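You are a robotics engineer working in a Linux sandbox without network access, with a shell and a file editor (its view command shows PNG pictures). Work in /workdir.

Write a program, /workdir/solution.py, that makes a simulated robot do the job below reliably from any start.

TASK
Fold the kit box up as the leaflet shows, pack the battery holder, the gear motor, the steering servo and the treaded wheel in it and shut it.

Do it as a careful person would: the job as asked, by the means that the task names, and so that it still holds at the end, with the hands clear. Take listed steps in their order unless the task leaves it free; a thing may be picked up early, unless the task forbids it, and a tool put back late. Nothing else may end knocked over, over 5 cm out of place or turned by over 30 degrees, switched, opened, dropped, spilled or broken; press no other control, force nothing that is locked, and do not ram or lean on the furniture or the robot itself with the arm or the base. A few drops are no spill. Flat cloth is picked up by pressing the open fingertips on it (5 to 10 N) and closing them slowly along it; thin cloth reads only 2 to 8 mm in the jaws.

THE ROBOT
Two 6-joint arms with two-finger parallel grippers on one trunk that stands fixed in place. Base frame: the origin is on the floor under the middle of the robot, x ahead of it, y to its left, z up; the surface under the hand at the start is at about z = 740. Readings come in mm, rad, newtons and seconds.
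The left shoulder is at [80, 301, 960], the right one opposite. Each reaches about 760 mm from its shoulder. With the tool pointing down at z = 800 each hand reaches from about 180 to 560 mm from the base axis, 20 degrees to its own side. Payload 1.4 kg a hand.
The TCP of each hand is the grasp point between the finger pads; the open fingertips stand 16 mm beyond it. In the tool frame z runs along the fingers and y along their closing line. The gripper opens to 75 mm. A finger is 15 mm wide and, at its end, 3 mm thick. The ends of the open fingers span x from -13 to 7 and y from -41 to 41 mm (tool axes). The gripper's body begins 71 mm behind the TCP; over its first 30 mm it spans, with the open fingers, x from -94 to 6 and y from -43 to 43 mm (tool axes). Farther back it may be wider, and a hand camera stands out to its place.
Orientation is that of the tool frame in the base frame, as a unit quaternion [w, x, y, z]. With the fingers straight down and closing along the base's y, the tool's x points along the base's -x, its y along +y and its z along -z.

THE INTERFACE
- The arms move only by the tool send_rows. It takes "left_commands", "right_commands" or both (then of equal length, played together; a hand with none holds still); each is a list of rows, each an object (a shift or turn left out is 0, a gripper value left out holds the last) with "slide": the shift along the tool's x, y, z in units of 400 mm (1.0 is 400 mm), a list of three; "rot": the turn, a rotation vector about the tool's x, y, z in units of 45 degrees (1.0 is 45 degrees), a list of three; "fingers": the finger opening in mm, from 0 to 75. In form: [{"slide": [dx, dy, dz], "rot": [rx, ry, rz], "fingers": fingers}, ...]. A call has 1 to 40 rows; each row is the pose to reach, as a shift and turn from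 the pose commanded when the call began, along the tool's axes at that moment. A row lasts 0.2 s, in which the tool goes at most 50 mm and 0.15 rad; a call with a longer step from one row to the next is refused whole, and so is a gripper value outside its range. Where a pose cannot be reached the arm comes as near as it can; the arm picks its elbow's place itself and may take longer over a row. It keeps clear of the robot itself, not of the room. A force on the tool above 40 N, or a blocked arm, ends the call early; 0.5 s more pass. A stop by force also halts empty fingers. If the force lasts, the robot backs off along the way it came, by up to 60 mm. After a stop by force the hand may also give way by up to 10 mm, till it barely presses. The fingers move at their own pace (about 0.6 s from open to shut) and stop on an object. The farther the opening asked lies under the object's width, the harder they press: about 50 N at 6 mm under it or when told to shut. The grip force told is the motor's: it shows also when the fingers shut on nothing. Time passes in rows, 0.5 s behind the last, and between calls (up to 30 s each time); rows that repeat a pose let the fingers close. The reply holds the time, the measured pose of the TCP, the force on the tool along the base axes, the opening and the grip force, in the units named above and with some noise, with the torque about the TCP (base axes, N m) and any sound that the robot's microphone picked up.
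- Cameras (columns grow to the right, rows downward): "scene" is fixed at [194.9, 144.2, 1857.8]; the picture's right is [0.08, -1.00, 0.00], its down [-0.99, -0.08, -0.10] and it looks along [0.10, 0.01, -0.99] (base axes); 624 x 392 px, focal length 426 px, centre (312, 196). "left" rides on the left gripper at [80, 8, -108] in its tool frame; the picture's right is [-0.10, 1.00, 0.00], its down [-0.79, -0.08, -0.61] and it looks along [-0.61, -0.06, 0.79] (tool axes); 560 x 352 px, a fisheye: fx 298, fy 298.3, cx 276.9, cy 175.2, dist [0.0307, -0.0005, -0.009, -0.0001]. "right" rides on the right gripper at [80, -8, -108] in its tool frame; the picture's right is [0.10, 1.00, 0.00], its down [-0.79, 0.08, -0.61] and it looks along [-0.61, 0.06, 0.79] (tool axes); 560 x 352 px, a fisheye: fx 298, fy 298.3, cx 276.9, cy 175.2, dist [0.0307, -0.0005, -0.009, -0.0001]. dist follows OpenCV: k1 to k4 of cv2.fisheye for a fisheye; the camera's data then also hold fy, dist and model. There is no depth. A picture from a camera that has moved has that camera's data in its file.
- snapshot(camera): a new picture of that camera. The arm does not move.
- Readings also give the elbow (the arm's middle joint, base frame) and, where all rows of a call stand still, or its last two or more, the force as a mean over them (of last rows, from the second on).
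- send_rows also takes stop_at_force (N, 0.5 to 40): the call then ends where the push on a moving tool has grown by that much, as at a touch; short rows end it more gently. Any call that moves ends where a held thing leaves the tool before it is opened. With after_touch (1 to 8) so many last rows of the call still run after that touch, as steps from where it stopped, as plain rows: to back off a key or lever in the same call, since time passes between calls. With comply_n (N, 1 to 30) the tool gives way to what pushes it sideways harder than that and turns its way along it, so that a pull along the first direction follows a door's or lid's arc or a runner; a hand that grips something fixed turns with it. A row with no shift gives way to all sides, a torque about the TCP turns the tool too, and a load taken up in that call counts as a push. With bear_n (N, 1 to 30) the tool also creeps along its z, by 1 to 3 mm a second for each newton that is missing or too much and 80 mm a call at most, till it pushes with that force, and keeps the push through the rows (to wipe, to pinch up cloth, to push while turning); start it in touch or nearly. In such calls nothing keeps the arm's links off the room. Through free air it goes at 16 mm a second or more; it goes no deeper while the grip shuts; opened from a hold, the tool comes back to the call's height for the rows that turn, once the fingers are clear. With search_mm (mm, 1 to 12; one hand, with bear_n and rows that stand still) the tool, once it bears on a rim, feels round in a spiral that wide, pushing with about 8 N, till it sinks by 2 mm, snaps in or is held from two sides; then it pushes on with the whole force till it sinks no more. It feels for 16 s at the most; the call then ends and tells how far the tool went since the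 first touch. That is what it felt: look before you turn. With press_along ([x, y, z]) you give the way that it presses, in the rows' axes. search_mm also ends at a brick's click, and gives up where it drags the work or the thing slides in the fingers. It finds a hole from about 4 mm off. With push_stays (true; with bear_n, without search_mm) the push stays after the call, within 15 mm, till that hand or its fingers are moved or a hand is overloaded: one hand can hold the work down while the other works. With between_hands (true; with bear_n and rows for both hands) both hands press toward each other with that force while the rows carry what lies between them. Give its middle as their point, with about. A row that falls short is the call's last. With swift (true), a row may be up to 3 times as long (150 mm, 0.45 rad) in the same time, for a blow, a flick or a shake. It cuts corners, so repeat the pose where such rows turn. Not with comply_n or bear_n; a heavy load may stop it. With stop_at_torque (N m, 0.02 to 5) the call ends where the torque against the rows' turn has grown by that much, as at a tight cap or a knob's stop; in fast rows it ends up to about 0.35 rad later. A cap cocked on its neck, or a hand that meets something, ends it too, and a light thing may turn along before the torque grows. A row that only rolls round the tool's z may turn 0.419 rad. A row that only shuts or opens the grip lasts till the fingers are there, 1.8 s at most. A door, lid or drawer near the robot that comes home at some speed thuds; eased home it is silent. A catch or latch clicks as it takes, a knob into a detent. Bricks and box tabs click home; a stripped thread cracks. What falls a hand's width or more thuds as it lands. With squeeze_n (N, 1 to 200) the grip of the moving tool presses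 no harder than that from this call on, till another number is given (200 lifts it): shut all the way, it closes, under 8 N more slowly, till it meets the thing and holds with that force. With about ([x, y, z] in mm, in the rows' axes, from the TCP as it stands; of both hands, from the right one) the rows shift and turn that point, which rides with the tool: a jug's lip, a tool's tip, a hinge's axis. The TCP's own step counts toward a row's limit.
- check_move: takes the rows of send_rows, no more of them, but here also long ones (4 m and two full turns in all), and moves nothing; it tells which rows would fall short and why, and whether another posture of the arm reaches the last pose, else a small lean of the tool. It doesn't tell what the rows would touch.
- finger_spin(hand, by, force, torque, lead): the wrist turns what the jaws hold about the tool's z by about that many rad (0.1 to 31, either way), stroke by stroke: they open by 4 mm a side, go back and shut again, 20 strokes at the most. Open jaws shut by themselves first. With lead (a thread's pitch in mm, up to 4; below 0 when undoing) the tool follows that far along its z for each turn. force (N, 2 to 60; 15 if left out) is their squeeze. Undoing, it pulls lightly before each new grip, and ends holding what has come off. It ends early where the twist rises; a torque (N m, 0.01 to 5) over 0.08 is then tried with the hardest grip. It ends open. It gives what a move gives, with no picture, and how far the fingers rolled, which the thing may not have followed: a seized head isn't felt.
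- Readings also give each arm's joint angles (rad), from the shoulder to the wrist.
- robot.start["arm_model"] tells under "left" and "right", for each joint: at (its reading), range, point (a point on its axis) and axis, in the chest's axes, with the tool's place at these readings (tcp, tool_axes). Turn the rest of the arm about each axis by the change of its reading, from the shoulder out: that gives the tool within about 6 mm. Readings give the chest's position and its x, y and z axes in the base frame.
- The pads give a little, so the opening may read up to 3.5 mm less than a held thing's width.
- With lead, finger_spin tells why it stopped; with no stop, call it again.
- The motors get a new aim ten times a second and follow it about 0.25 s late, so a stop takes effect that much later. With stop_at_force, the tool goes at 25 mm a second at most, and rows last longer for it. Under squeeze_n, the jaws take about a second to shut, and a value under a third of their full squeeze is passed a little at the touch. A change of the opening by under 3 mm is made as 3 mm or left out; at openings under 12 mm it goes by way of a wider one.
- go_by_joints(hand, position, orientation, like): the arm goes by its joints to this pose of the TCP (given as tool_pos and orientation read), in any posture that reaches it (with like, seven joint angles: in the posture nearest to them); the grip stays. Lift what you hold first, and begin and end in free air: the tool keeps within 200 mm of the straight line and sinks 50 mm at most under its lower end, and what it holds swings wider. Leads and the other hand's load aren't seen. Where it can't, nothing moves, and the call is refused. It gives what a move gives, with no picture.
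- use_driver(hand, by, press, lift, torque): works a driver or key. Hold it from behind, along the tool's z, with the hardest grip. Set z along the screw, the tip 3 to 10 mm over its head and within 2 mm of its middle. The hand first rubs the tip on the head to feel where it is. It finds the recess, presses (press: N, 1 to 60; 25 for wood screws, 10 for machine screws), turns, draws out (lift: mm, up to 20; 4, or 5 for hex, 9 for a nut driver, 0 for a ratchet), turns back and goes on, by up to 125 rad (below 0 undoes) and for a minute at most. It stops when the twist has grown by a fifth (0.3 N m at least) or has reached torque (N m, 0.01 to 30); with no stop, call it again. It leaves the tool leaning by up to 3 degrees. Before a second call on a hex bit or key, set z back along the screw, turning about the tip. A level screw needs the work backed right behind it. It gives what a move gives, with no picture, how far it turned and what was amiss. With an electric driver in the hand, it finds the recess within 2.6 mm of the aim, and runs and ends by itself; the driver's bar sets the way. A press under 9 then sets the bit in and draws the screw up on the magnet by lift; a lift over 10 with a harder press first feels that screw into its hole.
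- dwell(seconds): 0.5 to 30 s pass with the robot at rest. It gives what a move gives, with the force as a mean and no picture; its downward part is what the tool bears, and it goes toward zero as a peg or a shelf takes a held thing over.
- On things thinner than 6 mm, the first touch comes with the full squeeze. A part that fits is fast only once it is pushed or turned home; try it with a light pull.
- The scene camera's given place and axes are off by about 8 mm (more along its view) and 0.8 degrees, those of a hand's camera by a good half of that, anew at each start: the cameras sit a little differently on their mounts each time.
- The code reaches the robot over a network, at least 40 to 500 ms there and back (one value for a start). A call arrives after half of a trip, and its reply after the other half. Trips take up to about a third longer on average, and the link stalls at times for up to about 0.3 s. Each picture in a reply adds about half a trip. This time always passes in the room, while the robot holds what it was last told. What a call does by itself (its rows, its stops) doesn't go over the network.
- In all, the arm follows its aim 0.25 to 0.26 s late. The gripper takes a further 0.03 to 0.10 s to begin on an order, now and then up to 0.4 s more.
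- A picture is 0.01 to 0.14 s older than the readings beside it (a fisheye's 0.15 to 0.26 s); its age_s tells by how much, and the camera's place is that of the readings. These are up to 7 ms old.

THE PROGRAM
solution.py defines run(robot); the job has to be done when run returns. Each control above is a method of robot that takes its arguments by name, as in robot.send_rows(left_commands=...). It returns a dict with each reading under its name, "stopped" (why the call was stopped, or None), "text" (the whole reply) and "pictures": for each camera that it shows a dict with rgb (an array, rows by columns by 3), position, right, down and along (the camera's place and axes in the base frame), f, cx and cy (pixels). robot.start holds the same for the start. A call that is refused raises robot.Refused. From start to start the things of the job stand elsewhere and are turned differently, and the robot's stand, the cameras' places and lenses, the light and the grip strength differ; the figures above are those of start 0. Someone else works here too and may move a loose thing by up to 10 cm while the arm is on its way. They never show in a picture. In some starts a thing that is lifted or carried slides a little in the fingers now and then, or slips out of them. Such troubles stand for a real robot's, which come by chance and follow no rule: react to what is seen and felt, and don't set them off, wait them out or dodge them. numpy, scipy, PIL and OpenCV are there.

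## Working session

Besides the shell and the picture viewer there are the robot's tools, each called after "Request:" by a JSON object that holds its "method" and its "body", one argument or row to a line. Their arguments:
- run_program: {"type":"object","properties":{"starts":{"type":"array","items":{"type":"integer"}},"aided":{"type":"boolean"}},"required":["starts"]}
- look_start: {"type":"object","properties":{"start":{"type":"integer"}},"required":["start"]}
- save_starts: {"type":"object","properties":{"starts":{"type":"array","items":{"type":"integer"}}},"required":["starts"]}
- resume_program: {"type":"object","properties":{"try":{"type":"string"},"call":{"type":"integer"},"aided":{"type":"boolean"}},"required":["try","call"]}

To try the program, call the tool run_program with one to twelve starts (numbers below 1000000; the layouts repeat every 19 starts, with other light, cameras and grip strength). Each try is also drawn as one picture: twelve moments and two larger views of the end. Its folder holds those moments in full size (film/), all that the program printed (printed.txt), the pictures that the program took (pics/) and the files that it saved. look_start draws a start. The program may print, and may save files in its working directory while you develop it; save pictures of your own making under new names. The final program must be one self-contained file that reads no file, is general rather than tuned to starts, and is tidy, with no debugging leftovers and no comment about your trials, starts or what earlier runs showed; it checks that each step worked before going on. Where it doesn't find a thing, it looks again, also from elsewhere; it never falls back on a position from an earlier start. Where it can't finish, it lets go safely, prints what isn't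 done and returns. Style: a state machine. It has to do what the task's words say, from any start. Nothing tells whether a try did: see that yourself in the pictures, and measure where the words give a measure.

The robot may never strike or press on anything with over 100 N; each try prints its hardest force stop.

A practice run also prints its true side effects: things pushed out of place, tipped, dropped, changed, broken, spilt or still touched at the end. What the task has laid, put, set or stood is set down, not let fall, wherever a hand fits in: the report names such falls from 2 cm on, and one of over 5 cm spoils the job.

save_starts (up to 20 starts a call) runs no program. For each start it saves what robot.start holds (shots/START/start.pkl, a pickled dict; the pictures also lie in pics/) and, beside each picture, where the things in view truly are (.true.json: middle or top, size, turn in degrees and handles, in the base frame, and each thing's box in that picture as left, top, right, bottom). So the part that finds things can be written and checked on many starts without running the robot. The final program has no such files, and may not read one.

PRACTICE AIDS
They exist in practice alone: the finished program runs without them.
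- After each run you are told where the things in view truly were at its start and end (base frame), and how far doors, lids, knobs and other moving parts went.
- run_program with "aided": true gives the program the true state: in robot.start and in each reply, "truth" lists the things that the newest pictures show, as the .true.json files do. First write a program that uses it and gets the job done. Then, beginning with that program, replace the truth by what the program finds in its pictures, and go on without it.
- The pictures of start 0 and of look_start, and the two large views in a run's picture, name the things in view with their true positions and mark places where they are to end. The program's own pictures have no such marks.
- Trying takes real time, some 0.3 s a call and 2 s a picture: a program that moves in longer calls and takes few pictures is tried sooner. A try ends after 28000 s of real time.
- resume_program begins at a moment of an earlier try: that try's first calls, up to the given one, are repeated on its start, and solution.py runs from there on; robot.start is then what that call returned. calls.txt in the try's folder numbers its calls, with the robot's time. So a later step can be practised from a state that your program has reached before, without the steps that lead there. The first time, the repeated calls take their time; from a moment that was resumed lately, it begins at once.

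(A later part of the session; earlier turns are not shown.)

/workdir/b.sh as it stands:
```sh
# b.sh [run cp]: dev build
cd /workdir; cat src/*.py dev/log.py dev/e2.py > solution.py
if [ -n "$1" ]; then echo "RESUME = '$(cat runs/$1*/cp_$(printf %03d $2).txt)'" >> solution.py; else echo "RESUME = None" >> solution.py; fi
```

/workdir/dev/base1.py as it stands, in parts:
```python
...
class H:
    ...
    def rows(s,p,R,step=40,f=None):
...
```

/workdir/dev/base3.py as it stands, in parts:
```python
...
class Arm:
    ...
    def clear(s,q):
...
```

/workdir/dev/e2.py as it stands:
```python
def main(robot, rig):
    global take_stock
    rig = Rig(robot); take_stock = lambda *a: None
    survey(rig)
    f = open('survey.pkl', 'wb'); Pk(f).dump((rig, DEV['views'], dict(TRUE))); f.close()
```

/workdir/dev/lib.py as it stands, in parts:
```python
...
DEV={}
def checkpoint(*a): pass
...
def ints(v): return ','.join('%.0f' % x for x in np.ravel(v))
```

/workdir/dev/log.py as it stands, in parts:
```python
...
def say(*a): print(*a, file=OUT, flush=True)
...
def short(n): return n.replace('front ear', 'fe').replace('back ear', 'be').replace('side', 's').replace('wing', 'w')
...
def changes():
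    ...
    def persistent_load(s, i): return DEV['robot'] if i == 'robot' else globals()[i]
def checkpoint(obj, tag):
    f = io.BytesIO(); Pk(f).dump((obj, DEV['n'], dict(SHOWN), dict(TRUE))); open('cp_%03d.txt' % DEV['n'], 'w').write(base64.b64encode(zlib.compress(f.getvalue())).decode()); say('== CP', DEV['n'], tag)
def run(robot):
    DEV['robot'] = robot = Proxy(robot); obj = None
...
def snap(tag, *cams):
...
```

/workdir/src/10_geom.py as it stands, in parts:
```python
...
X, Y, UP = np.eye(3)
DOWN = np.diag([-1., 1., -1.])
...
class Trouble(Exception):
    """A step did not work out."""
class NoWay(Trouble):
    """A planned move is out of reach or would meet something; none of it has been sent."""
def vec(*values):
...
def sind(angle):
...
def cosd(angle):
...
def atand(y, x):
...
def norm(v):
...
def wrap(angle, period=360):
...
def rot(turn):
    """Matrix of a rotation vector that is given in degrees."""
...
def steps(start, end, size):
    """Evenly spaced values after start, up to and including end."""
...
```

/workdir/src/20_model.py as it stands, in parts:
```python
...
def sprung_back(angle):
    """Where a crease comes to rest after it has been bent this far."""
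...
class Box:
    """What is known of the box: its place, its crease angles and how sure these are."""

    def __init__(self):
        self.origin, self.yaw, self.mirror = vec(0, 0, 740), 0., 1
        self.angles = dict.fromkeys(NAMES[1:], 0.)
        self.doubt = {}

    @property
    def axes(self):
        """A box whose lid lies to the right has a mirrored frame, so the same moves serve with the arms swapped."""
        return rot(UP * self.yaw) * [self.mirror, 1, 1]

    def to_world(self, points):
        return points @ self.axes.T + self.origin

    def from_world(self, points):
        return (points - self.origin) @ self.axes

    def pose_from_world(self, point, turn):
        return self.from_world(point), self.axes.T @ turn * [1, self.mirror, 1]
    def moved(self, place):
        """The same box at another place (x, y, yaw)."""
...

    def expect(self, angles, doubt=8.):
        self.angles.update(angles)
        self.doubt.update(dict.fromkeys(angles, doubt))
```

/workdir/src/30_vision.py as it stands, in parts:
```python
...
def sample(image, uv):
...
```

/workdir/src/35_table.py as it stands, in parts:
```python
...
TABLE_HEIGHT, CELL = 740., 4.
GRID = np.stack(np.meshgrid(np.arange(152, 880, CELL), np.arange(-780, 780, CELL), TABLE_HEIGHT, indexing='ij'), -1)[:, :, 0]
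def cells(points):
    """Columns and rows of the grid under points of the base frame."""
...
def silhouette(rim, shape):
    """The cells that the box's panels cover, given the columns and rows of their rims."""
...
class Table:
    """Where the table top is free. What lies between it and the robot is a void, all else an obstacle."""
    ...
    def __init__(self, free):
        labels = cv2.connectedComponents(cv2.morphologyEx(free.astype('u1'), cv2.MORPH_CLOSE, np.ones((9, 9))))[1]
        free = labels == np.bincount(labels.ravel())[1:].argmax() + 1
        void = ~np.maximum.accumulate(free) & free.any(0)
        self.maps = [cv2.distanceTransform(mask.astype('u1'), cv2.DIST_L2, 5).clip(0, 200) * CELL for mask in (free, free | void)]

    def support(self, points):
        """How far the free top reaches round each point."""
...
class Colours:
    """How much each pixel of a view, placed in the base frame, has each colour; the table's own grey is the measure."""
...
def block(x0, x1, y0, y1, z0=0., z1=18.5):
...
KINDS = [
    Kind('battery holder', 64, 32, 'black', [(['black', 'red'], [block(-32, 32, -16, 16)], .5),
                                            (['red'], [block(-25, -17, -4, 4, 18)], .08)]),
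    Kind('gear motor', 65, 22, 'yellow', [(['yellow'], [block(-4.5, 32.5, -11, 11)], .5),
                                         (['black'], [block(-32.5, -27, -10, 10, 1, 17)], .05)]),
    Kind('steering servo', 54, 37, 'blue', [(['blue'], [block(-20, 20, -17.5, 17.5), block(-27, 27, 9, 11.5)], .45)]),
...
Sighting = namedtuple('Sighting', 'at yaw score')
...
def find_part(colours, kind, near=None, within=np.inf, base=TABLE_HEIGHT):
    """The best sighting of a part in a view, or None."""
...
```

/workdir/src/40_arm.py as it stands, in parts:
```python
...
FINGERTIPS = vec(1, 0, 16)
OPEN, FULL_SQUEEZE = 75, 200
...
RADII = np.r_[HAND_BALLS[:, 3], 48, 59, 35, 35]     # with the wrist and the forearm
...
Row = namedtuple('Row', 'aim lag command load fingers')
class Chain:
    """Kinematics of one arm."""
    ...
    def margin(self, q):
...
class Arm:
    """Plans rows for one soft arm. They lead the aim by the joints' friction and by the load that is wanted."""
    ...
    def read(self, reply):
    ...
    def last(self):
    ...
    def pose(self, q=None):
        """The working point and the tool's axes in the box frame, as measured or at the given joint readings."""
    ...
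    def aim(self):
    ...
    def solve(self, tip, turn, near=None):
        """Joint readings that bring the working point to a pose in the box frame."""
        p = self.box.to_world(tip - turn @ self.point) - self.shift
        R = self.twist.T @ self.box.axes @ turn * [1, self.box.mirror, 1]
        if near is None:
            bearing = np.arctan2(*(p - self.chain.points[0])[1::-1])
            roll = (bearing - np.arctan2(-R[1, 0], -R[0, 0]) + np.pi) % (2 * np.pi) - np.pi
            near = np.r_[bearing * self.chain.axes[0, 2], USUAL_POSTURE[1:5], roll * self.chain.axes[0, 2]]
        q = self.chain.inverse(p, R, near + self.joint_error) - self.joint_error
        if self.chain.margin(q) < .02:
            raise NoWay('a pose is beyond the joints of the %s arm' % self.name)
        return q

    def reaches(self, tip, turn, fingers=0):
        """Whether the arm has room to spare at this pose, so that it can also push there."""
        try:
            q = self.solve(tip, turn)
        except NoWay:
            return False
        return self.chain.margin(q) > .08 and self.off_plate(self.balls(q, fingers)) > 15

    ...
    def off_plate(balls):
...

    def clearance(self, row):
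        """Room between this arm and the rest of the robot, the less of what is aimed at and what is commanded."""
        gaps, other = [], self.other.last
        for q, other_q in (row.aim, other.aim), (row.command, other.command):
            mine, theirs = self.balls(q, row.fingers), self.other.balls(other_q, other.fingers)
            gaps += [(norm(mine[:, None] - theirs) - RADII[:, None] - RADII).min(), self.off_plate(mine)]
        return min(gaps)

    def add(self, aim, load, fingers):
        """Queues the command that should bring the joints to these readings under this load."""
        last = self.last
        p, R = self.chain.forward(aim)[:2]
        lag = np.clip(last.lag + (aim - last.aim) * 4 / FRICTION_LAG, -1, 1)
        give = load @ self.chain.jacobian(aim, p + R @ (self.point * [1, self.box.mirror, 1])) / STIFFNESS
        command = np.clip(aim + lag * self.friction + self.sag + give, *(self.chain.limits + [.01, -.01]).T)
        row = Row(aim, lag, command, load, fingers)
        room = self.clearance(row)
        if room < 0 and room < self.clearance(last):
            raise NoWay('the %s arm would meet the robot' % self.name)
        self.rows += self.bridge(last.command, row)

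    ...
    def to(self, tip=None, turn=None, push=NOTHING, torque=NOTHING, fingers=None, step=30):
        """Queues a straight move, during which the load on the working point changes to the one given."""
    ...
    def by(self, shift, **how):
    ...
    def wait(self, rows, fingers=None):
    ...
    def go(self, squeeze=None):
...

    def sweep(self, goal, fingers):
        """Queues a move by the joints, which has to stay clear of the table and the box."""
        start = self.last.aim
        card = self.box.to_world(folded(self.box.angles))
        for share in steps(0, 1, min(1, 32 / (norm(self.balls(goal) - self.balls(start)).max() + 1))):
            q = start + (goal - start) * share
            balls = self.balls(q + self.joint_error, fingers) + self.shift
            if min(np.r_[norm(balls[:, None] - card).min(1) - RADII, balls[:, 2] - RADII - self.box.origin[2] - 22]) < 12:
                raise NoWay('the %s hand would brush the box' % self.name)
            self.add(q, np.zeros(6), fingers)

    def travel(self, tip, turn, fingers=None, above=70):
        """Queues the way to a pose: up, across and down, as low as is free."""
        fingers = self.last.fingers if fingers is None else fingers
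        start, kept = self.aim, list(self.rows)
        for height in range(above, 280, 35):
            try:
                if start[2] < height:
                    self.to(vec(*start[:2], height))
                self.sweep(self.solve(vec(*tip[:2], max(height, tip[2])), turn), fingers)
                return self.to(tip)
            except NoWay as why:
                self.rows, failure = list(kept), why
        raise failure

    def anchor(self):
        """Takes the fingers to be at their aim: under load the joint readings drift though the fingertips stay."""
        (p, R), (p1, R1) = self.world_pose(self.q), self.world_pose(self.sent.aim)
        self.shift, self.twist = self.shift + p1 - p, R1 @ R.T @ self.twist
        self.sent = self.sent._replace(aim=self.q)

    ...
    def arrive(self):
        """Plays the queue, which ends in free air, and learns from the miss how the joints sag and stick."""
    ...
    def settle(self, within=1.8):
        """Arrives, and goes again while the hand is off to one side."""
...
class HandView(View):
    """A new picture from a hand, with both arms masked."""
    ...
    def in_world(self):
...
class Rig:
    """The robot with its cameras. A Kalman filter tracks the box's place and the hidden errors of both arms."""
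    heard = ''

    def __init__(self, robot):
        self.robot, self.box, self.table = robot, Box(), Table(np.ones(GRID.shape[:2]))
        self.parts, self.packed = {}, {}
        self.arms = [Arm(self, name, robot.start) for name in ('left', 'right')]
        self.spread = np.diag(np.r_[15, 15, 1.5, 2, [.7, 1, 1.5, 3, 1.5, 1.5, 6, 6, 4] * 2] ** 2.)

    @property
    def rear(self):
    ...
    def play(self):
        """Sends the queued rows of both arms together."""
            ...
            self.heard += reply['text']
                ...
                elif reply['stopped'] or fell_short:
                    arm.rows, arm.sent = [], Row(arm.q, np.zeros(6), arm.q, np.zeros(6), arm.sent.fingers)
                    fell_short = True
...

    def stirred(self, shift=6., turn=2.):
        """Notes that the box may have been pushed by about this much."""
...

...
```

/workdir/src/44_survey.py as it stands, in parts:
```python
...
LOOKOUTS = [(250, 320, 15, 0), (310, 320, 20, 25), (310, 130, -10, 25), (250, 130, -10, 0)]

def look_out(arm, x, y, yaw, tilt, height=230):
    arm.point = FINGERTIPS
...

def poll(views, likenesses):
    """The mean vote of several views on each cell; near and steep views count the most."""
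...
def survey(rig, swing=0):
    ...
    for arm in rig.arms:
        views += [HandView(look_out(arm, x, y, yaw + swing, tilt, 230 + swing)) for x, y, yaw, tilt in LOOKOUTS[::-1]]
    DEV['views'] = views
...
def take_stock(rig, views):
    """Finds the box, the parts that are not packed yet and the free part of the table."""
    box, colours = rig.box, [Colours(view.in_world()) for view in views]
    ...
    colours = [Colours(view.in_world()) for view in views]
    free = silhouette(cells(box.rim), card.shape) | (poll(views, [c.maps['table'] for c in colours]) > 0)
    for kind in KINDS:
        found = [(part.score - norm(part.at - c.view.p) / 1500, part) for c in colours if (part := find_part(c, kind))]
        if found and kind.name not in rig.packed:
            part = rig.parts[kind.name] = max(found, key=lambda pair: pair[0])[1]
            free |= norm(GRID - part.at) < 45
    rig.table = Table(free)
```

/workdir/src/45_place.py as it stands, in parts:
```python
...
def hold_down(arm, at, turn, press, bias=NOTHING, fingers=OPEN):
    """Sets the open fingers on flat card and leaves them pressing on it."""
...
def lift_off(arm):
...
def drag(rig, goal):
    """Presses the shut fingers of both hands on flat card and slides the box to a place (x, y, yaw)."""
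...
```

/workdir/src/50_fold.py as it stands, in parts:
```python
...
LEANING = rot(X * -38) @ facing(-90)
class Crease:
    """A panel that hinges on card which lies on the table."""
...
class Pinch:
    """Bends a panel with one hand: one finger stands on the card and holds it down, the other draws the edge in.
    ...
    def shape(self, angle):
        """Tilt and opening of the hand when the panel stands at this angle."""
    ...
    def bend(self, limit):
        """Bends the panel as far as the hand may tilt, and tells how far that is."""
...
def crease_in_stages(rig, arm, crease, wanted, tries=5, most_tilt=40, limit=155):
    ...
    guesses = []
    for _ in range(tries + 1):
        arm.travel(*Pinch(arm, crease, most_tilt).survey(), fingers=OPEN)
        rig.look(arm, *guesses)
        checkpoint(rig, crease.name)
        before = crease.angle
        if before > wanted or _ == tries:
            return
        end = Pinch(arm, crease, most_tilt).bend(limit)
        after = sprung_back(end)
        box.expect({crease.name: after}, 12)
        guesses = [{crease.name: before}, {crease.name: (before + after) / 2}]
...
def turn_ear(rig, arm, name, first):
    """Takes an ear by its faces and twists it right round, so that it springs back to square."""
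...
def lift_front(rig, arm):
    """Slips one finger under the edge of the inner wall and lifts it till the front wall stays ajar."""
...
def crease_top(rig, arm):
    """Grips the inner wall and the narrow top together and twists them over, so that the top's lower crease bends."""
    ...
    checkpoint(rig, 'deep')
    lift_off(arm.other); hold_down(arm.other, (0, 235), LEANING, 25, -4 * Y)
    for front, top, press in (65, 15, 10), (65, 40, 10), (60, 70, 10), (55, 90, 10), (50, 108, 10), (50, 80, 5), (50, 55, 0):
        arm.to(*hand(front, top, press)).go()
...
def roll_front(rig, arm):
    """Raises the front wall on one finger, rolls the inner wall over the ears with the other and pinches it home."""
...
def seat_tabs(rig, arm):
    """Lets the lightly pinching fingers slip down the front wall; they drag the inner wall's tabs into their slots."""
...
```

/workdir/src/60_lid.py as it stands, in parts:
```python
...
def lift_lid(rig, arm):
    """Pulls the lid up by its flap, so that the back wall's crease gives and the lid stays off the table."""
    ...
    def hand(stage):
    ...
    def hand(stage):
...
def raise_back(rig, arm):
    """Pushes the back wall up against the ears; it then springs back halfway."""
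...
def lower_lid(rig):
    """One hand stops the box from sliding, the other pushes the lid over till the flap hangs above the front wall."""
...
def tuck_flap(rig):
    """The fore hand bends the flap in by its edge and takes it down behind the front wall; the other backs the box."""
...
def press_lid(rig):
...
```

View /workdir/view/b.png

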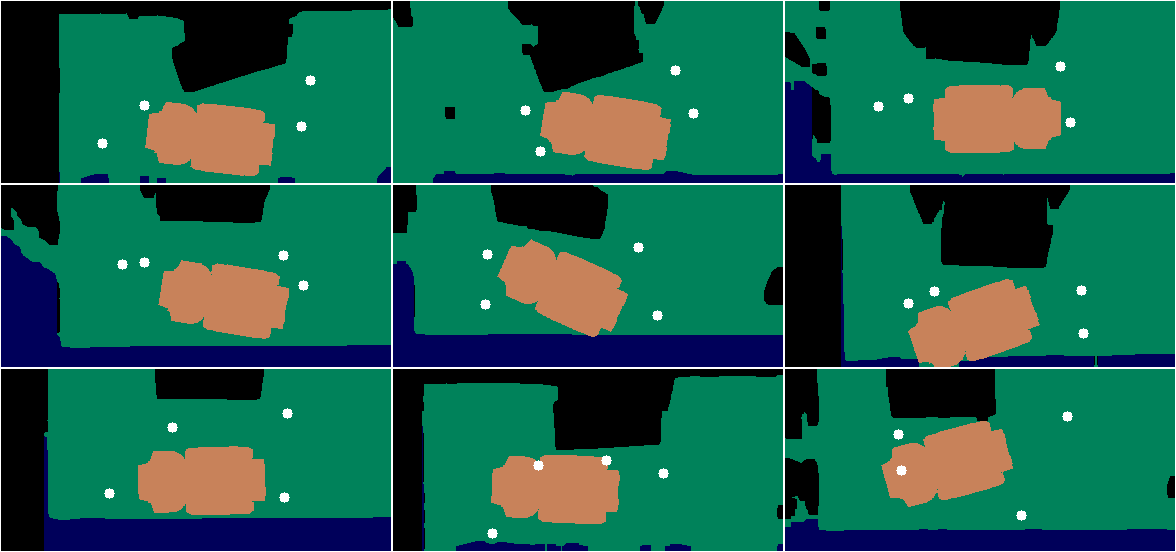

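```bash
cd /workdir && cat > dev/ed.py <<'E'
import glob
def path(f): return glob.glob('/workdir/src/%s*'%f)[0] if isinstance(f,int) else f
def sub(f,a,b):
    f=path(f);s=open(f).read(); assert s.count(a)==1,(f,a,s.count(a)); open(f,'w').write(s.replace(a,b))
def cut(f,a,b,new):
    "replace from the start of a up to (not including) b; b None = end"
    f=path(f);s=open(f).read(); assert s.count(a)==1,(f,a,s.count(a)); i=s.index(a);j=len(s) if b is None else s.index(b,i+1); open(f,'w').write(s[:i]+new+s[j:])
E
cat > src/46_parts.py <<'E'
# ---------------------------------------------------------------- carrying the parts

PADS = vec(-2, 0, 9)
GENTLE_SQUEEZE = 30
# Skew is the hand's turn from the part's long axis; the hand leans outward by tilt.
Grip = namedtuple('Grip', 'arm skew tilt')


def other_things(rig, kind):
    """Points on raised card and on the other parts."""
    rim = rig.box.rim
    points = [rim[rim[:, 2] > TABLE_HEIGHT + 10]]
    for other in KINDS:
        if other is not kind and (part := rig.parts.get(other.name)):
            top = np.array(list(product(np.linspace(-.5, .5, 9), np.linspace(-.5, .5, 7), [1])))
            top = top[norm(top[:, :2]) < .51] if other.length == other.width else top
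            points.append(top * [other.length, other.width, 18] @ rot(UP * part.yaw).T + part.at)
    return np.vstack(points)


def span(kind, skew):
    """How far the fingers have to open to pass round a part."""
    off = abs(wrap(skew, 90)) * (kind.length > kind.width)
    return (kind.width if abs(wrap(skew, 180)) < 45 else kind.length) / cosd(off) + 25 * sind(off)


def gripping(grip, part):
    """The hand's pose when it holds a part."""
    return grip.arm.box.pose_from_world(part.at + UP * (10 + 6 * sind(grip.tilt)),
                                        rot(UP * (part.yaw + grip.skew)) @ rot(Y * -grip.tilt) @ DOWN)


def has_room(grip, part, opening, things, margin):
    """Whether the arm reaches a part with this grip and the hand keeps clear of other things there."""
    arm, (tip, turn) = grip.arm, gripping(grip, part)
    arm.point = PADS
    x, y, z = ((arm.box.from_world(things) - tip) @ turn + PADS - FINGERTIPS).T
    if np.any((-110 < z) & (z < margin) & (abs(y) < opening / 2 + 3 - .28 * z + margin)
              & (np.maximum(1.16 * z - 5, -95) - margin < x) & (x < 6 + margin)):
        return False
    if not arm.reaches(tip, turn, opening) or not arm.reaches(tip + 65 * UP, turn, opening):
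        return False
    balls = arm.true_balls(arm.solve(tip, turn))[4:]
    return min(np.minimum(norm(balls[:, None] - things).min(1) - 4, balls[:, 2] - TABLE_HEIGHT) - RADII[4:]) > 4


def grips(rig, kind, part, square):
    """The ways to take a part, the best first. Only a square grip tells well how the part will lie in the hand."""
    things, is_round = other_things(rig, kind), kind.length == kind.width
    options = []
    for arm, skew, tilt in product(rig.arms, range(0, 360, 15), (12, 22, 32) if square else (0, 12, 22, 32, 40, 45)):
        outward = (part.at - arm.chain.points[0])[:2]
        roll = abs(wrap(part.yaw + skew - atand(*outward[::-1])))
        off = abs(wrap(skew, 180)) * (not is_round)
        if roll < 110 and norm(outward) < 510 + 4.2 * tilt and off in ((0,) if square else (0, 15, 30, 90)):
            options.append((1.5 * off + tilt + roll / 5 + norm(outward) / 10, Grip(arm, skew, tilt)))
    for _, grip in sorted(options, key=lambda option: option[0]):
        if has_room(grip, part, min(OPEN, span(kind, grip.skew) + 24), things, 3):
            yield grip


def pick_up(rig, kind, grip):
    """Looks at a part closely and takes it. Tells whether it was still where the grip was planned for."""
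    arm, planned = grip.arm, rig.parts[kind.name]
    park(arm.other)
    arm.point = PADS
    tip, turn = gripping(grip, planned)
    arm.travel(tip + 35 * UP - 50 * turn[:, 2], turn, fingers=OPEN)
    part = find_part(Colours(HandView(arm)), kind, planned.at, 160, rig.box.origin[2])
    rig.check(part, 'the %s is not where it was' % kind.name)
    turned = wrap(part.yaw - planned.yaw, 180) * (kind.length > kind.width)
    part = rig.parts[kind.name] = part._replace(yaw=planned.yaw + turned)
    say('   part', kind.name, ints(part.at[:2]), 'moved', ints(part.at - planned.at), ints(turned), ints(part.score * 100), arm.name, grip[1:])
    if norm(part.at - planned.at) > 20 or abs(turned) > 15:
        return False
    tip, turn = gripping(grip, part)
    arm.to(tip + 26 * UP, turn, fingers=min(OPEN, span(kind, grip.skew) + 24)).settle().to(tip, step=9).wait(1).go()
    rig.check(norm(arm.tip - tip) < 9, 'the fingers do not get round the %s' % kind.name)
    arm.wait(2, fingers=0).go(GENTLE_SQUEEZE)
    rig.check(kind.width - 9 < arm.opening < span(kind, grip.skew) + 10, 'the %s is not held well' % kind.name)
    arm.carrying = True
    return True


def put_down(rig, kind, grip, goal):
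    arm, (tip, turn), held = grip.arm, gripping(grip, goal), grip.arm.opening
    into_box = is_packed(rig, goal)
    arm.travel(tip + (58 if into_box else 20) * UP, turn, above=77 if into_box else 42).settle()
    rig.check(arm.opening > min(held, kind.width) - 9, 'the %s has slipped out' % kind.name)
    arm.to(tip + 10 * UP, step=16).to(tip, push=-2 * UP, step=5).wait(1).to().go()
    arm.carrying = False
    rig.parts[kind.name] = goal
    arm.wait(2, fingers=arm.opening + (10 if into_box else 24)).go(FULL_SQUEEZE)
    arm.by(15 * UP, step=8).by(50 * UP).go()


def move_part(rig, kind, goals, square=False):
    """Carries a part to the first of the goals that some grip allows; tells whether there was one."""
    for _ in range(4):
        things = other_things(rig, kind)
        ways = ((grip, goal) for grip in grips(rig, kind, rig.parts[kind.name], square) for goal in goals(grip)
                if has_room(grip, goal, span(kind, grip.skew) + 8, things, 0))
        grip, goal = next(ways, (None, None))
        if grip is None:
            return False
        if pick_up(rig, kind, grip):
            put_down(rig, kind, grip, goal)
            return True
    raise Trouble('the %s does not stay where it is' % kind.name)


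def distance_to(area, points):
    return sample(cv2.distanceTransform(1 - area, cv2.DIST_L2, 5) * CELL, cells(points)).ravel()


def lay_aside(rig, kind, area, suits=lambda part: True):
    """Moves a part to the nearest free spot within easy reach that lies outside an area of the table."""
    spots, part = GRID[::5, ::5].reshape(-1, 3), rig.parts[kind.name]
    spots = spots[(distance_to(area, spots) > 60) & (rig.table.support(spots) > 60)]
    spots = spots[norm((spots[:, None] - other_things(rig, kind))[..., :2]).min(1) > 65]

    def goals(grip):
        outward = (spots - grip.arm.chain.points[0])[:, :2]
        cost = norm(spots - part.at) + 3 * np.maximum(abs(norm(outward) - 360) - 70, 0)
        for i in np.argsort(cost)[:30]:
            goal = Sighting(vec(*spots[i, :2], part.at[2]), atand(*outward[i, ::-1]) - grip.skew, 0)
            if suits(goal):
                yield goal

    if not move_part(rig, kind, goals):
        raise NoWay('the %s cannot be moved to a better place' % kind.name)


def is_packed(rig, part):
    return part is not None and all(abs(rig.box.from_world(part.at))[:2] < [62, 56])


def slots(rig, kind, grip):
    """The free corners of the box; a long and a short part share each of its two rows."""
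    box = rig.box
    packed = [(other, box.from_world(part.at)) for other in KINDS
              if other is not kind and is_packed(rig, part := rig.parts.get(other.name))]
    first = 1 if grip.arm is rig.rear else -1
    for row, end in product((first, -first), (1, -1)):
        if not any(at[1] * row > 0 and (at[0] * end > 0 or (other.length > 60) == (kind.length > 60)) for other, at in packed):
            at = vec(end * (66 - kind.length / 2), 2 + row * (52 - kind.width / 2), 3)
            yield Sighting(box.to_world(at), atand(*box.axes[1::-1, 0]) - grip.skew, 0)


def look_inside(rig):
    """Notes which parts lie in the box."""
    arm = rig.fore
    park(arm.other)
    arm.point = FINGERTIPS
    arm.travel(vec(-15, -10, 150), DOWN, fingers=OPEN)
    colours = Colours(rig.look(arm).in_world())
    for kind in KINDS:
        part = find_part(colours, kind, rig.box.origin, 110, rig.box.origin[2] + 3)
        if part:
            rig.parts[kind.name] = part
            say('   inside', kind.name, ints(rig.box.from_world(part.at)[:2]), ints(part.score * 100))
        elif is_packed(rig, rig.parts.get(kind.name)):
            del rig.parts[kind.name]


def pack_part(rig, kind):
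    def packable(part):
        return any(has_room(grip, slot, kind.width + 8, other_things(rig, kind), 0)
                   for grip in grips(rig, kind, part, True) for slot in slots(rig, kind, grip))

    for _ in range(3):
        rig.check(kind.name in rig.parts, 'the %s is not to be seen' % kind.name)
        if is_packed(rig, rig.parts[kind.name]):
            return
        if move_part(rig, kind, lambda grip: slots(rig, kind, grip), square=True):
            look_inside(rig)
        else:
            lay_aside(rig, kind, rig.box.footprint, packable)
    rig.check(is_packed(rig, rig.parts.get(kind.name)), 'the %s is not in the box' % kind.name)


E
cat > src/47_plan.py <<'E'
# ---------------------------------------------------------------- finding room to work

class Rehearsal(Rig):
    """A copy of the rig on which every move simply comes true. It shows whether work has room with the box at a place."""

    def __init__(self, rig, place, caution):
        shared = {id(rig): self, id(rig.robot): None, id(rig.table): rig.table}
        self.__dict__ = deepcopy(rig.__dict__, shared)
        *self.box.origin[:2], self.box.yaw = place
        self.area = self.box.footprint
        for arm in self.arms:
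            arm.point = FINGERTIPS
            arm.halt(arm.solve(*lookout(arm, *LOOKOUTS[0])))
        self.caution = caution

    def play(self):
        """Marks the area of the table where the hands come low."""
        for arm in self.arms:
            for row in arm.rows:
                balls = arm.true_balls(row.aim, row.fingers)
                for i in np.flatnonzero(balls[:, 2] - RADII < TABLE_HEIGHT + 26):
                    cv2.circle(self.area, cells(balls[i]).round().astype(int).tolist(), round(RADII[i] / CELL), 1, -1)
            arm.sent, arm.rows = arm.last, []
            arm.q, arm.opening = arm.sent.aim, arm.sent.fingers

    def look(self, arm, *guesses):
        self.play()

    def check(self, holds, failure):
        pass


def rehearse(rig, place, works, caution):
    """The area of the table that these works take up with the box at this place, or None if they have no room."""
    try:
        rehearsal = Rehearsal(rig, place, caution)
        for work in works:
            work(rehearsal)
        return rehearsal.area
    except NoWay as why:
        DEV['why'] = work.__name__, why
        return None


def apart(place, other):
    return norm((place - other) * [1, 1, 3])


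def find_station(rig, works, best):
    """The place nearest to the best one at which the box is on the table, clear of other things and workable."""
    box = rig.box
    offsets = np.array(list(product(range(-60, 61, 12), range(-60, 81, 20), range(-18, 19, 6))))
    places = [place for place in best + offsets[np.argsort(apart(offsets, 0))]
              if rig.table.support(box.moved(place).to_world(block(-60, 60, -130, 280))).min() > 8
              and rig.table.room(box.moved(place).rim).min() > 10]
    for caution in 2, 1:
        for place in places[:120]:
            if (area := rehearse(rig, place, works, caution)) is not None:
                return place, area
    raise NoWay('there is no room to work on the box')


def bring_to_station(rig, works, best):
    """Slides the box to where the first of these works has room, and if possible all, and clears the way for that."""
    box = rig.box
    best = vec(best[0], best[1] * box.mirror, best[2] if box.mirror > 0 else 180 - best[2])
    try:
        goal, area = find_station(rig, works, best)
    except NoWay:
        works = works[:1]
        goal, area = find_station(rig, works, best)
    say('station', ints(goal), len(works))
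    for share in np.linspace(0, 1, 12):
        area |= box.moved(box.place + (goal - box.place) * share).footprint
    later = area | box.moved(goal + [0, 150 * box.mirror, 0]).footprint
    for kind in KINDS:
        rig.check(kind.name in rig.parts, 'the %s is not to be seen' % kind.name)
        if distance_to(area, rig.parts[kind.name].at[None]) < kind.length / 2 + 8:
            lay_aside(rig, kind, later)
    for tries in range(7):
        if apart(goal, box.place) < 16 + 4 * tries and rehearse(rig, box.place, works, 1 - tries / 6) is not None:
            return
        drag(rig, box.place + (goal - box.place) * min(1, 170 / apart(goal, box.place)))
    raise Trouble('the box does not slide to its place')


E
cat > src/70_run.py <<'E'


# ---------------------------------------------------------------- the steps of the job

def fold_sides(rig):
    park(rig.rear)
    for name, at, out, tilt in ('side-', (-86.5, -50), -X, 36), ('side+', (86.5, -20), X, 40):
        crease_in_stages(rig, rig.fore, Crease(rig.box, name, at, out, 47.5, 90), 76, 5, tilt, 170)


def fold_ears(rig, names, held_at, press, first):
    for name in names:
        if rig.box.angles[name] < 70:
            if not rig.rear.last.load.any():
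                hold_down(rig.rear, held_at, LEANING, press)
            turn_ear(rig, rig.fore, name, first)
    lift_off(rig.rear)


def fold_front_ears(rig):
    crease_in_stages(rig, rig.fore, Crease(rig.box, 'inner', (-25, -136.6), -Y, 44, 0), 14, 2)
    fold_ears(rig, ('front ear-', 'front ear+'), (0, 150), 25, 12)


def fold_front(rig):
    rear, fore = rig.rear, rig.fore
    park(fore)
    hold_down(rear, (0, 25), LEANING, 25, -4 * Y)
    lift_front(rig, fore)
    crease_top(rig, fore)
    lift_off(rear)
    hold_down(rear, (0, 30), LEANING, 25, -4 * Y)
    roll_front(rig, fore)
    seat_tabs(rig, fore)
    lift_off(rear)


def fold_back_ears(rig):
    fold_ears(rig, ('back ear-', 'back ear+'), (0, 265), 22, 20)


def fold_wings(rig):
    park(rig.fore)
    crease_in_stages(rig, rig.rear, Crease(rig.box, 'flap', (20, 282.5), Y, 38.7, 0), 47, 3, 38, 110)
    for name, at, out in ('wing+', (82.5, 220), X), ('wing-', (-82.5, 220), -X):
        crease_in_stages(rig, rig.rear, Crease(rig.box, name, at, out, 38.7, -90), 88, 3, 38, 178)


def fold_back(rig):
    lift_lid(rig, rig.rear)
    raise_back(rig, rig.rear)
    lift_off(rig.fore)


def pack(rig):
    look_inside(rig)
    for kind in KINDS:
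        pack_part(rig, kind)


def shut(rig):
    lower_lid(rig)
    tuck_flap(rig)
    press_lid(rig)


# Places of the box (x, y, yaw) that suit the two arms best, for work on its front half and on its lid.
FOR_FRONT, FOR_LID = (380, -160, 0), (395, -95, 0)
Step = namedtuple('Step', 'title work station')
STEPS = [Step('folding the sides up', fold_sides, FOR_FRONT),
         Step('folding the front ears in', fold_front_ears, FOR_FRONT),
         Step('rolling the front wall over the ears', fold_front, FOR_FRONT),
         Step('folding the back ears in', fold_back_ears, FOR_FRONT),
         Step('creasing the wings and the flap', fold_wings, FOR_LID),
         Step('folding the back wall up', fold_back, FOR_LID),
         Step('packing the parts', pack, None),
         Step('shutting the lid', shut, FOR_LID)]
E
python3 - <<'E'
exec(open('dev/ed.py').read())
sub(35,"        void = ~np.maximum.accumulate(free) & free.any(0)\n","        void = np.arange(len(free))[:, None] < np.median(free.argmax(0)[free.any(0)]) + 8\n")
sub(20,'''    def expect(self''','''    @property
    def footprint(self):
        return silhouette(cells(self.rim), GRID.shape[:2])

    def expect(self''')
sub(44,"silhouette(cells(box.rim), card.shape)","box.footprint")
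cut(44,'def look_out(','def poll(','''def lookout(arm, x, y, yaw, tilt, height=230):
    turn = rot(UP * yaw * arm.side) @ rot(Y * -tilt) @ DOWN
    return arm.box.pose_from_world(vec(x, y * arm.side, TABLE_HEIGHT + height), turn)


def park(arm, at=LOOKOUTS[0]):
    arm.point = FINGERTIPS
    tip, turn = lookout(arm, *at)
    if norm(arm.aim - tip) > 25 or arm.last.fingers < OPEN:
        arm.travel(tip, turn, fingers=OPEN).arrive()
    return arm


''')
sub(44,"HandView(look_out(arm, x, y, yaw + swing, tilt, 230 + swing))","HandView(park(arm, (x, y, yaw + swing, tilt, 230 + swing)))")
cut(44,"        if found and kind.name not","    rig.table =","""        if found:
            part = rig.parts[kind.name] = max(found, key=lambda pair: pair[0])[1]
            free |= norm(GRID - part.at) < 45
        else:
            rig.parts.pop(kind.name, None)
""")
sub(44,"the parts that are not packed yet and","the parts and")
sub(40,"self.parts, self.packed = {}, {}","self.parts = {}")
sub(40,"    heard = ''\n","    heard, caution = '', 0\n")
sub(40,"""    def stirred(""","""    def check(self, holds, failure):
        if not holds:
            raise Trouble(failure)

    def stirred(""")
sub(40,"arm.rows, arm.sent = [], Row(arm.q, np.zeros(6), arm.q, np.zeros(6), arm.sent.fingers)","arm.halt(arm.q)")
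sub(40,"""    @property
    def other(self):""","""    def halt(self, q):
        \"\"\"Drops the queue and takes the arm to stand at these joint readings with no load.\"\"\"
        self.q, self.rows, self.sent = q, [], Row(q, np.zeros(6), q, np.zeros(6), self.sent.fingers)

    @property
    def other(self):""")
sub(40,"if self.chain.margin(q) < .02:","if self.chain.margin(q) < .02 + .025 * self.rig.caution:")
sub(40,"self.off_plate(self.balls(q, fingers)) > 15","self.off_plate(self.balls(q, fingers)) > 15 and self.room(q, fingers) > 8")
sub(40,"""    def clearance(self, row):
        \"\"\"Room between this arm and the rest of the robot, the less of what is aimed at and what is commanded.\"\"\"
        gaps, other = [], self.other.last
""","""    def true_balls(self, q, fingers=0):
        return self.balls(q + self.joint_error, fingers) + self.shift

    def room(self, q, fingers):
        return (self.rig.table.room(self.true_balls(q, fingers)) - RADII).min()

    def clearance(self, row):
        \"\"\"Room between this arm and the rest of the robot, as aimed and as commanded, or the things round the table.\"\"\"
        gaps, other = [self.room(row.aim, row.fingers) - 4 * self.rig.caution], self.other.last
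""")
sub(40,"""        if room < 0 and room < self.clearance(last):
            raise NoWay('the %s arm would meet the robot' % self.name)
""","""        if room < 2 * self.rig.caution - 2 and room < self.clearance(last):
            raise NoWay('the %s arm would meet something' % self.name)
        if self.rig.caution and np.degrees(aim[2]) < (35 if norm(load[:3]) > 14 else 15) + 5 * self.rig.caution:
            raise NoWay('the %s arm would be stretched too far' % self.name)
""")
cut(40,"    def sweep(","    def anchor(",'''    def sweep(self, goal, fingers):
        """Queues a move by the joints, which has to keep the hand and its load clear of the table and the box."""
        start, card = self.last.aim, self.box.rim
        for share in steps(0, 1, min(1, 32 / (norm(self.balls(goal) - self.balls(start)).max() + 1))):
            q = start + (goal - start) * share
            balls = self.true_balls(q, fingers)
            gaps = [norm(balls[:, None] - card).min(1) - RADII, balls[:, 2] - RADII - self.box.origin[2] - 20]
            if self.carrying:
                gaps.append(balls[:2, 2].mean() - 9 - card[norm((card - balls[:2].mean(0))[:, :2]) < 48, 2])
            if np.concatenate(gaps).min() < 12:
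                raise NoWay('the %s hand would brush the box' % self.name)
            self.add(q, np.zeros(6), fingers)

    def travel(self, tip, turn, fingers=None, above=70):
        """Queues the way to a pose: up, across and down, as low as is free. A part rather goes round the lid than over."""
        fingers = self.last.fingers if fingers is None else fingers
        start, kept = self.aim, list(self.rows)
        detours = [[(x, y), (x, 80)] for y in (200, 320) for x in (-150, 150, -190, 190)] if self.carrying else []
        for height, detour in product(range(above, 280, 35), [[]] + detours):
            try:
                if start[2] < height:
                    self.to(vec(*start[:2], height))
                for at in [*detour, tip[:2]]:
                    self.sweep(self.solve(vec(*at, max(height, tip[2])), turn), fingers)
                return self.to(tip)
            except NoWay as why:
                self.rows, failure = list(kept), why
        raise failure

''')
sub(50,"    lift_off(arm.other); hold_down(","    lift_off(arm.other)\n    hold_down(")
sub(50,"        checkpoint(rig, crease.name)\n","")
sub(50,"""        if before > wanted or _ == tries:
            return
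""","""        if before > wanted:
            return
        rig.check(attempt < tries, 'the crease of the %s does not take' % crease.name)
""")
sub(50,"    for _ in range(tries + 1):","    for attempt in range(tries + 1):")
sub('dev/log.py',"def checkpoint(obj, tag):\n","def checkpoint(obj, tag):\n    if isinstance(obj, Rehearsal): return\n")
E
echo "say=print" >> dev/lib.py
cat > dev/t23.py <<'E'
exec(open('/workdir/dev/lib.py').read())
from multiprocessing import Pool
from collections import Counter
_r=rehearse;W=Counter()
def rehearse(rig,p,w,c):
    a=_r(rig,p,w,c);DEV['c']=c
    if a is None: W[DEV['why'][0][5:]+':'+''.join(x[0] for x in str(DEV['why'][1]).split()[1:])]+=1
    return a
def one(f):
    rig,T=pickle.load(open(f,'rb'));rig.table=Table(rig.table.maps[0]>0);o=[int(f.split('start')[1][:2])%19];m=rig.box.mirror
    for st in FOR_FRONT,FOR_LID:
        works=[s.work for s in STEPS if s.station==st];t0=time.time();W.clear()
        best=vec(st[0],st[1]*m,st[2] if m>0 else 180-st[2])
        try: g,a=find_station(rig,works,best);o+=[ints(g),'c%d'%DEV['c']]
        except NoWay: o+=['NONE']
        o+=['%.0fs'%(time.time()-t0),dict(W.most_common(4))]
        rig.box.angles.update(dict.fromkeys(('side-','side+','front ear-','front ear+','front','top','inner','back ear-','back ear+'),90.))
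    return o
if __name__=='__main__':
    with Pool(2) as P:
        for o in P.imap(one,sorted(glob.glob('/workdir/runs/080*/stock.pkl'))): print(*o,flush=True)
E
export OMP_NUM_THREADS=1 OPENBLAS_NUM_THREADS=1; timeout 550 python3 dev/t23.py
```

```text
2 380,-160,0 c2 3s {} NONE 250s {'back:pibtjotla': 158, 'wings:pibtjotla': 42, 'wings:lawms': 29, 'wings:pioor': 6}
3 380,-160,0 c2 3s {} 395,-95,6 c2 2s {'wings:lawms': 1}
5 392,160,180 c2 4s {'sides:lawms': 1} 395,95,180 c2 2s {}
8 380,-160,0 c2 3s {} 395,-95,0 c2 2s {}
10 392,-160,0 c2 4s {'sides:rawms': 1} 395,-95,0 c2 2s {}
12 380,-160,0 c2 3s {} 395,-95,0 c2 2s {}
15 380,-160,0 c2 3s {} 395,-95,0 c2 2s {}
17 392,-180,0 c2 11s {'sides:rawms': 9, 'front_ears:pibtjotla': 3, 'front:pibtjotra': 1} NONE 17s {'wings:pibtjotla': 214, 'wings:pioor': 16, 'wings:lawms': 6, 'back:pibtjotla': 4}
18 392,-160,0 c2 4s {'sides:rawms': 1} 383,-95,0 c2 3s {'wings:pibtjotla': 2}
```

```bash
cd /workdir && cat > dev/t24.py <<'E'
# joint extremes per function at a place: t24.py start x y yaw front|lid
exec(open('/workdir/dev/lib.py').read())
rig,T=pickle.load(open(f'/workdir/runs/080_start{sys.argv[1]}/stock.pkl','rb'));rig.table=Table(rig.table.maps[0]>0)
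print([a.errors for a in rig.arms])
st=FOR_LID if sys.argv[5]=='lid' else FOR_FRONT
if st==FOR_LID: rig.box.angles.update(dict.fromkeys(('side-','side+','front ear-','front ear+','front','top','inner','back ear-','back ear+'),90.))
_m=Chain.margin;Chain.margin=lambda s,q:1;_c=Arm.clearance;M={}
def cl(s,row):
    f=sys._getframe(1)
    while f.f_code.co_name in('add','to','by','lean','roll_to','follow','sweep','travel','settle'): f=f.f_back
    k=s.name[0]+' '+f.f_code.co_name+':%d'%(f.f_lineno-f.f_code.co_firstlineno)+' '+getattr(f.f_locals.get('crease',getattr(f.f_locals.get('self'),'crease',0)),'name','')
    q=row.aim;d=np.minimum(q-s.chain.limits[:,0],s.chain.limits[:,1]-q)
    if d.min()<.17: M[k]=min(M.get(k,(9,)),(round(np.degrees(d.min())),int(d.argmin()),round(np.degrees(q[d.argmin()]))))
    r=s.room(q,row.fingers)
    if r<15: M[k+' room']=min(M.get(k+' room',99),round(r))
    return 99
Arm.clearance=cl
print(rehearse(rig,vec(*map(float,sys.argv[2:5])),[s.work for s in STEPS if s.station==st],0) is None and DEV['why'],M)
E
python3 dev/t24.py 36 395 -95 0 lid; python3 dev/t24.py 21 365 -95 0 lid;  python3 dev/t24.py 36 380 -160 0 front; python3 dev/t24.py 21 380 -160 0 front
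```

```text
[array([ 0.4, -1. , -0.3, -2.7,  2.8, -2.9,  0.4, -3.7,  0.2]), array([ 0.6,  0.2,  0.9,  1.7,  1.6, -0.1, -0.4,  3.6, -0.8])]
False {'l crease_in_stages:5 flap': (9,), 'l crease_in_stages:5 flap room': -37, 'l bend:13 flap': (7, 3, 81), 'l bend:16 flap': (9,), 'l bend:13 wing-': (1, 3, 87), 'l bend:16 wing-': (2, 3, 86), 'l lift_lid:13 ': (4, 3, 84), 'l push_lid:10  room': -35, 'l push_lid:11  room': -7, 'l raise_back:3  room': -8}
[array([-0.3, -0.4, -0.1, -1.8, -0.2,  0.5, -0.3, -2.9, -1.5]), array([-0.3, -0.7,  0.5,  0.7, -1.8,  2.5,  0.3,  2.7, -0. ])]
False {'l crease_in_stages:5 flap room': -19, 'l push_lid:10  room': -30, 'l push_lid:11  room': 11, 'l raise_back:3  room': -13}
[array([ 0.4, -1. , -0.3, -2.7,  2.8, -2.9,  0.4, -3.7,  0.2]), array([ 0.6,  0.2,  0.9,  1.7,  1.6, -0.1, -0.4,  3.6, -0.8])]
False {'l hold_down:3  room': -32, 'r turn_ear:18 ': (7, 5, 111)}
[array([-0.3, -0.4, -0.1, -1.8, -0.2,  0.5, -0.3, -2.9, -1.5]), array([-0.3, -0.7,  0.5,  0.7, -1.8,  2.5,  0.3,  2.7, -0. ])]
False {'l hold_down:3  room': -14, 'r turn_ear:18 ': (8, 5, 110)}
```

```bash
cd /workdir && python3 - <<'E'
exec(open('dev/ed.py').read())
sub(35,"np.median(free.argmax(0)[free.any(0)]) + 8","max(np.median(free.argmax(0)[free.any(0)]) + 8, 24)")
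sub(50,"""        end = Pinch(arm, crease, most_tilt).bend(limit)
        after = sprung_back(end)
""","""        pinches = [Pinch(arm, crease, most_tilt - less) for less in (0, 2, 4, 6)]
        pinch = next((p for p in pinches if arm.reaches(*p.pose(p.most_tilt, 45))), pinches[-1])
        after = sprung_back(pinch.bend(limit))
""")
E
export OMP_NUM_THREADS=1 OPENBLAS_NUM_THREADS=1; timeout 550 python3 dev/t23.py
```

```text
2 380,-160,0 c2 3s {} 395,-95,0 c2 2s {}
3 380,-160,0 c2 4s {} 395,-95,6 c2 2s {'wings:lawms': 1}
5 392,160,180 c2 4s {'sides:lawms': 1} 395,95,180 c2 2s {}
8 380,-160,0 c2 4s {} 395,-95,0 c2 2s {}
10 392,-160,0 c2 3s {'sides:rawms': 1} 395,-95,0 c2 2s {}
12 380,-160,0 c2 4s {} 395,-95,0 c2 2s {}
15 380,-160,0 c2 4s {} 395,-95,0 c2 2s {}
17 392,-160,0 c2 4s {'sides:rawms': 1} 383,-95,0 c2 4s {'back:pibtjotla': 1, 'wings:pibtjotla': 1}
18 392,-160,0 c2 4s {'sides:rawms': 1} 395,-95,0 c2 2s {}
```

```bash
cd /workdir && python3 - <<'E'
exec(open('dev/ed.py').read())
sub(47,"""    try:
        goal, area = find_station(rig, works, best)
    except NoWay:""","""    try:
        goal, area = find_station(rig, works, best)
    except NoWay:""")
sub(47,"""    box = rig.box
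    offsets =""","""    box = rig.box
    if apart(box.place, best) < 35 and (area := rehearse(rig, box.place, works, 1)) is not None:
        return box.place, area
    offsets =""")
sub(70,"(380, -160, 0)","(390, -160, 0)")
open(path(70),'a').write('''MOST_TROUBLES = 4      # in one step


def let_go(rig):
    """Takes the load off both hands, sets down what they carry, opens them and lifts them clear."""
    for arm in rig.arms:
        arm.rows, arm.point = [], FINGERTIPS
    for arm in rig.fore, rig.rear:
        with suppress(Trouble):
            arm.to().go()
            if arm.carrying and arm.opening > 10:
                arm.to(vec(*arm.aim[:2], 6), step=12).go()
        arm.rows, arm.carrying = [], False
        with suppress(Trouble):
            arm.wait(2, fingers=min(OPEN, arm.opening + 16)).go(FULL_SQUEEZE)
            for height in range(int(arm.aim[2]) + 20, 110, 20):
                arm.to(vec(*arm.aim[:2], height)).go()
        arm.rows = []


class Job:
    """The state machine. Each state does its part and returns the next; any trouble leads to recover."""

    def __init__(self, robot):
        self.rig, self.steps, self.troubles = Rig(robot), list(STEPS), []

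    def survey(self):
        survey(self.rig, swing=[0, 0, 15, -15][len(self.troubles) % 4])
        return self.position

    def position(self):
        station = self.steps[0].station
        if station and self.rig.box.angles['back'] < 8:
            bring_to_station(self.rig, [step.work for step in self.steps if step.station == station], station)
        return self.work

    def work(self):
        self.steps[0].work(self.rig)
        self.steps, self.troubles = self.steps[1:], []
        return self.position if self.steps else self.finish

    def recover(self):
        let_go(self.rig)
        return self.survey if len(self.troubles) <= MOST_TROUBLES else self.finish

    def finish(self):
        for arm in self.rig.arms:
            with suppress(Trouble):
                park(arm)
        if self.steps:
            print('Not done: %s. Last trouble: %s.' % (', '.join(step.title for step in self.steps), self.troubles[-1]))
        else:
            print('The box is folded, packed and shut.')


def run(robot):
    job = Job(robot)
    state = job.survey
    while state:
        try:
            state = state()
        except Trouble as trouble:
            print('Trouble while %s: %s.' % (job.steps[0].title, trouble))
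            job.troubles.append(str(trouble))
            state = job.recover
''')
sub('dev/log.py',"    if isinstance(obj, Rehearsal): return\n","    if isinstance(obj, Rehearsal): return\n    obj = DEV.get('job', obj)\n")
open('dev/e2.py','w').write('''def main(robot, job):
    state = getattr(job, FIRST) if job else None
    DEV['job'] = job = job or Job(robot); state = state or job.survey; n = 0
    while state:
        try:
            if state == job.work: checkpoint(job, job.steps[0].work.__name__)
            state = state()
        except Trouble as trouble:
            say('!! TROUBLE', job.steps[0].work.__name__, trouble, [f.name for f in traceback.extract_tb(trouble.__traceback__)][2:6], changes())
            job.troubles.append(str(trouble)); state = job.recover; n += 1
            if n >= STOP: snap('t', 'scene', 'left', 'right'); return
    say('== END', len(job.steps), 'left', *[short(k) + '=' + ints(v) for k, v in TRUE.items() if k in ('lid', 'flap', 'back')])
FIRST, STOP = 'work', 1
''')
E
cat > dev/t25.py <<'E'
exec(open('/workdir/dev/lib.py').read())
from multiprocessing import Pool
O=[]
def say(*a): pass
def play(rig):
    for a in rig.arms:
        if a.carrying and a.rows: DEV['h']=max(DEV['h'],max(a.pose(r.aim)[0][2] for r in a.rows))
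        a.sent,a.rows=a.last,[];a.q,a.opening=a.sent.aim,a.sent.fingers or DEV.get('w',0)
Rig.play=play
class V:
    def in_world(s): return s
def look(rig,*a): rig.play();return V()
Rig.look=look;Colours=lambda v:v
def HandView(arm): arm.arrive()
def find_part(c,kind,near,within,base):
    p=DEV['rig'].parts[kind.name];DEV['w']=kind.width
    return p if norm(p.at-near)<within else None
_pd=put_down;_dr=drag
def put_down(rig,kind,g,goal):
    DEV['h']=0;O.append('%s %s%d/%d'%(kind.name.split()[1],g.arm.name[0],wrap(g.skew,180),g.tilt));_pd(rig,kind,g,goal);O.append('>%s h%d;'%(ints(rig.box.from_world(goal.at)[:2] if is_packed(rig,goal) else goal.at[:2]),DEV['h']))
def drag(rig,g): O.append('drag');_dr(rig,g)
def one(f):
    rig,T=pickle.load(open(f,'rb'));DEV['rig']=rig;rig.table=Table(rig.table.maps[0]>0);O[:]=[int(f.split('start')[1][:2])%19];t0=time.time()
    try:
        for st in FOR_FRONT,FOR_LID:
            works=[s.work for s in STEPS if s.station==st];bring_to_station(rig,works,st);O.append('|')
            for w in works:
                if w is not shut: w(rig)
        pack(rig);shut(rig)
    except Trouble as e:
        import traceback;O.append('!!%s %s'%(e,[f.name for f in traceback.extract_tb(e.__traceback__)][1:7]))
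    return O+['%.0fs'%(time.time()-t0)]
if __name__=='__main__':
    with Pool(2) as P:
        for o in P.imap(one,[f for f in sorted(glob.glob('/workdir/runs/080*/stock.pkl')) if not sys.argv[1:] or f.split('start')[1][:2] in sys.argv]): print(*o,flush=True)
E
export OMP_NUM_THREADS=1 OPENBLAS_NUM_THREADS=1; timeout 550 python3 dev/t25.py
```

```text
2 wheel r-60/0 >372,-480 h42; drag | servo l0/0 >452,440 h42; drag | holder r0/12 >34,-34 h82; motor l0/12 >34,43 h91; !!a pose is out of reach ['pack', 'pack_part', 'look_inside', 'park', 'travel', 'travel'] 18s
3 holder r0/0 >452,-440 h42; motor l0/0 >432,380 h42; drag | motor l0/0 >432,440 h42; servo l0/0 >332,440 h43; drag | holder r0/12 >34,-34 h77; motor l0/12 >33,43 h145; servo l0/12 >-39,36 h138; wheel r-90/22 >-41,-25 h88; 18s
5 holder r0/0 >392,-400 h42; servo l0/0 >432,480 h42; drag | drag | holder r0/12 >34,38 h94; motor l0/12 >33,-39 h77; servo l0/12 >-39,-31 h78; wheel r45/22 >-41,29 h150; 17s
8 drag | drag | holder r0/22 >34,-34 h84; motor l0/12 >34,43 h126; servo l0/12 !!a pose is out of reach ['pack', 'pack_part', 'move_part', 'put_down', 'put_down', 'travel'] 17s
10 wheel r-75/0 >472,-420 h45; drag !!a pose is out of reach ['bring_to_station', 'drag', 'drag', 'travel', 'travel', 'solve'] 3s
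12 motor l0/0 >412,380 h42; servo l0/0 >512,340 h42; drag | servo l0/0 >472,460 h42; drag | holder r0/12 >34,-34 h77; motor l0/12 >34,43 h94; servo l0/12 >-39,36 h109; wheel r-15/12 >-41,-25 h79; 16s
15 holder r0/0 >452,-440 h45; drag | motor l0/0 >372,440 h42; drag | holder r0/12 >34,-34 h77; motor l0/12 >34,43 h92; servo l0/45 !!a pose is out of reach ['pack', 'pack_part', 'lay_aside', 'move_part', 'put_down', 'put_down'] 17s
17 holder r0/0 >472,-420 h42; motor l0/0 >472,440 h42; !!a pose is out of reach ['bring_to_station', 'lay_aside', 'move_part', 'pick_up', 'travel', 'travel'] 4s
18 motor l0/0 >432,440 h42; wheel r30/0 >312,-440 h42; drag !!a pose is out of reach ['bring_to_station', 'drag', 'drag', 'travel', 'travel', 'solve'] 4s
```

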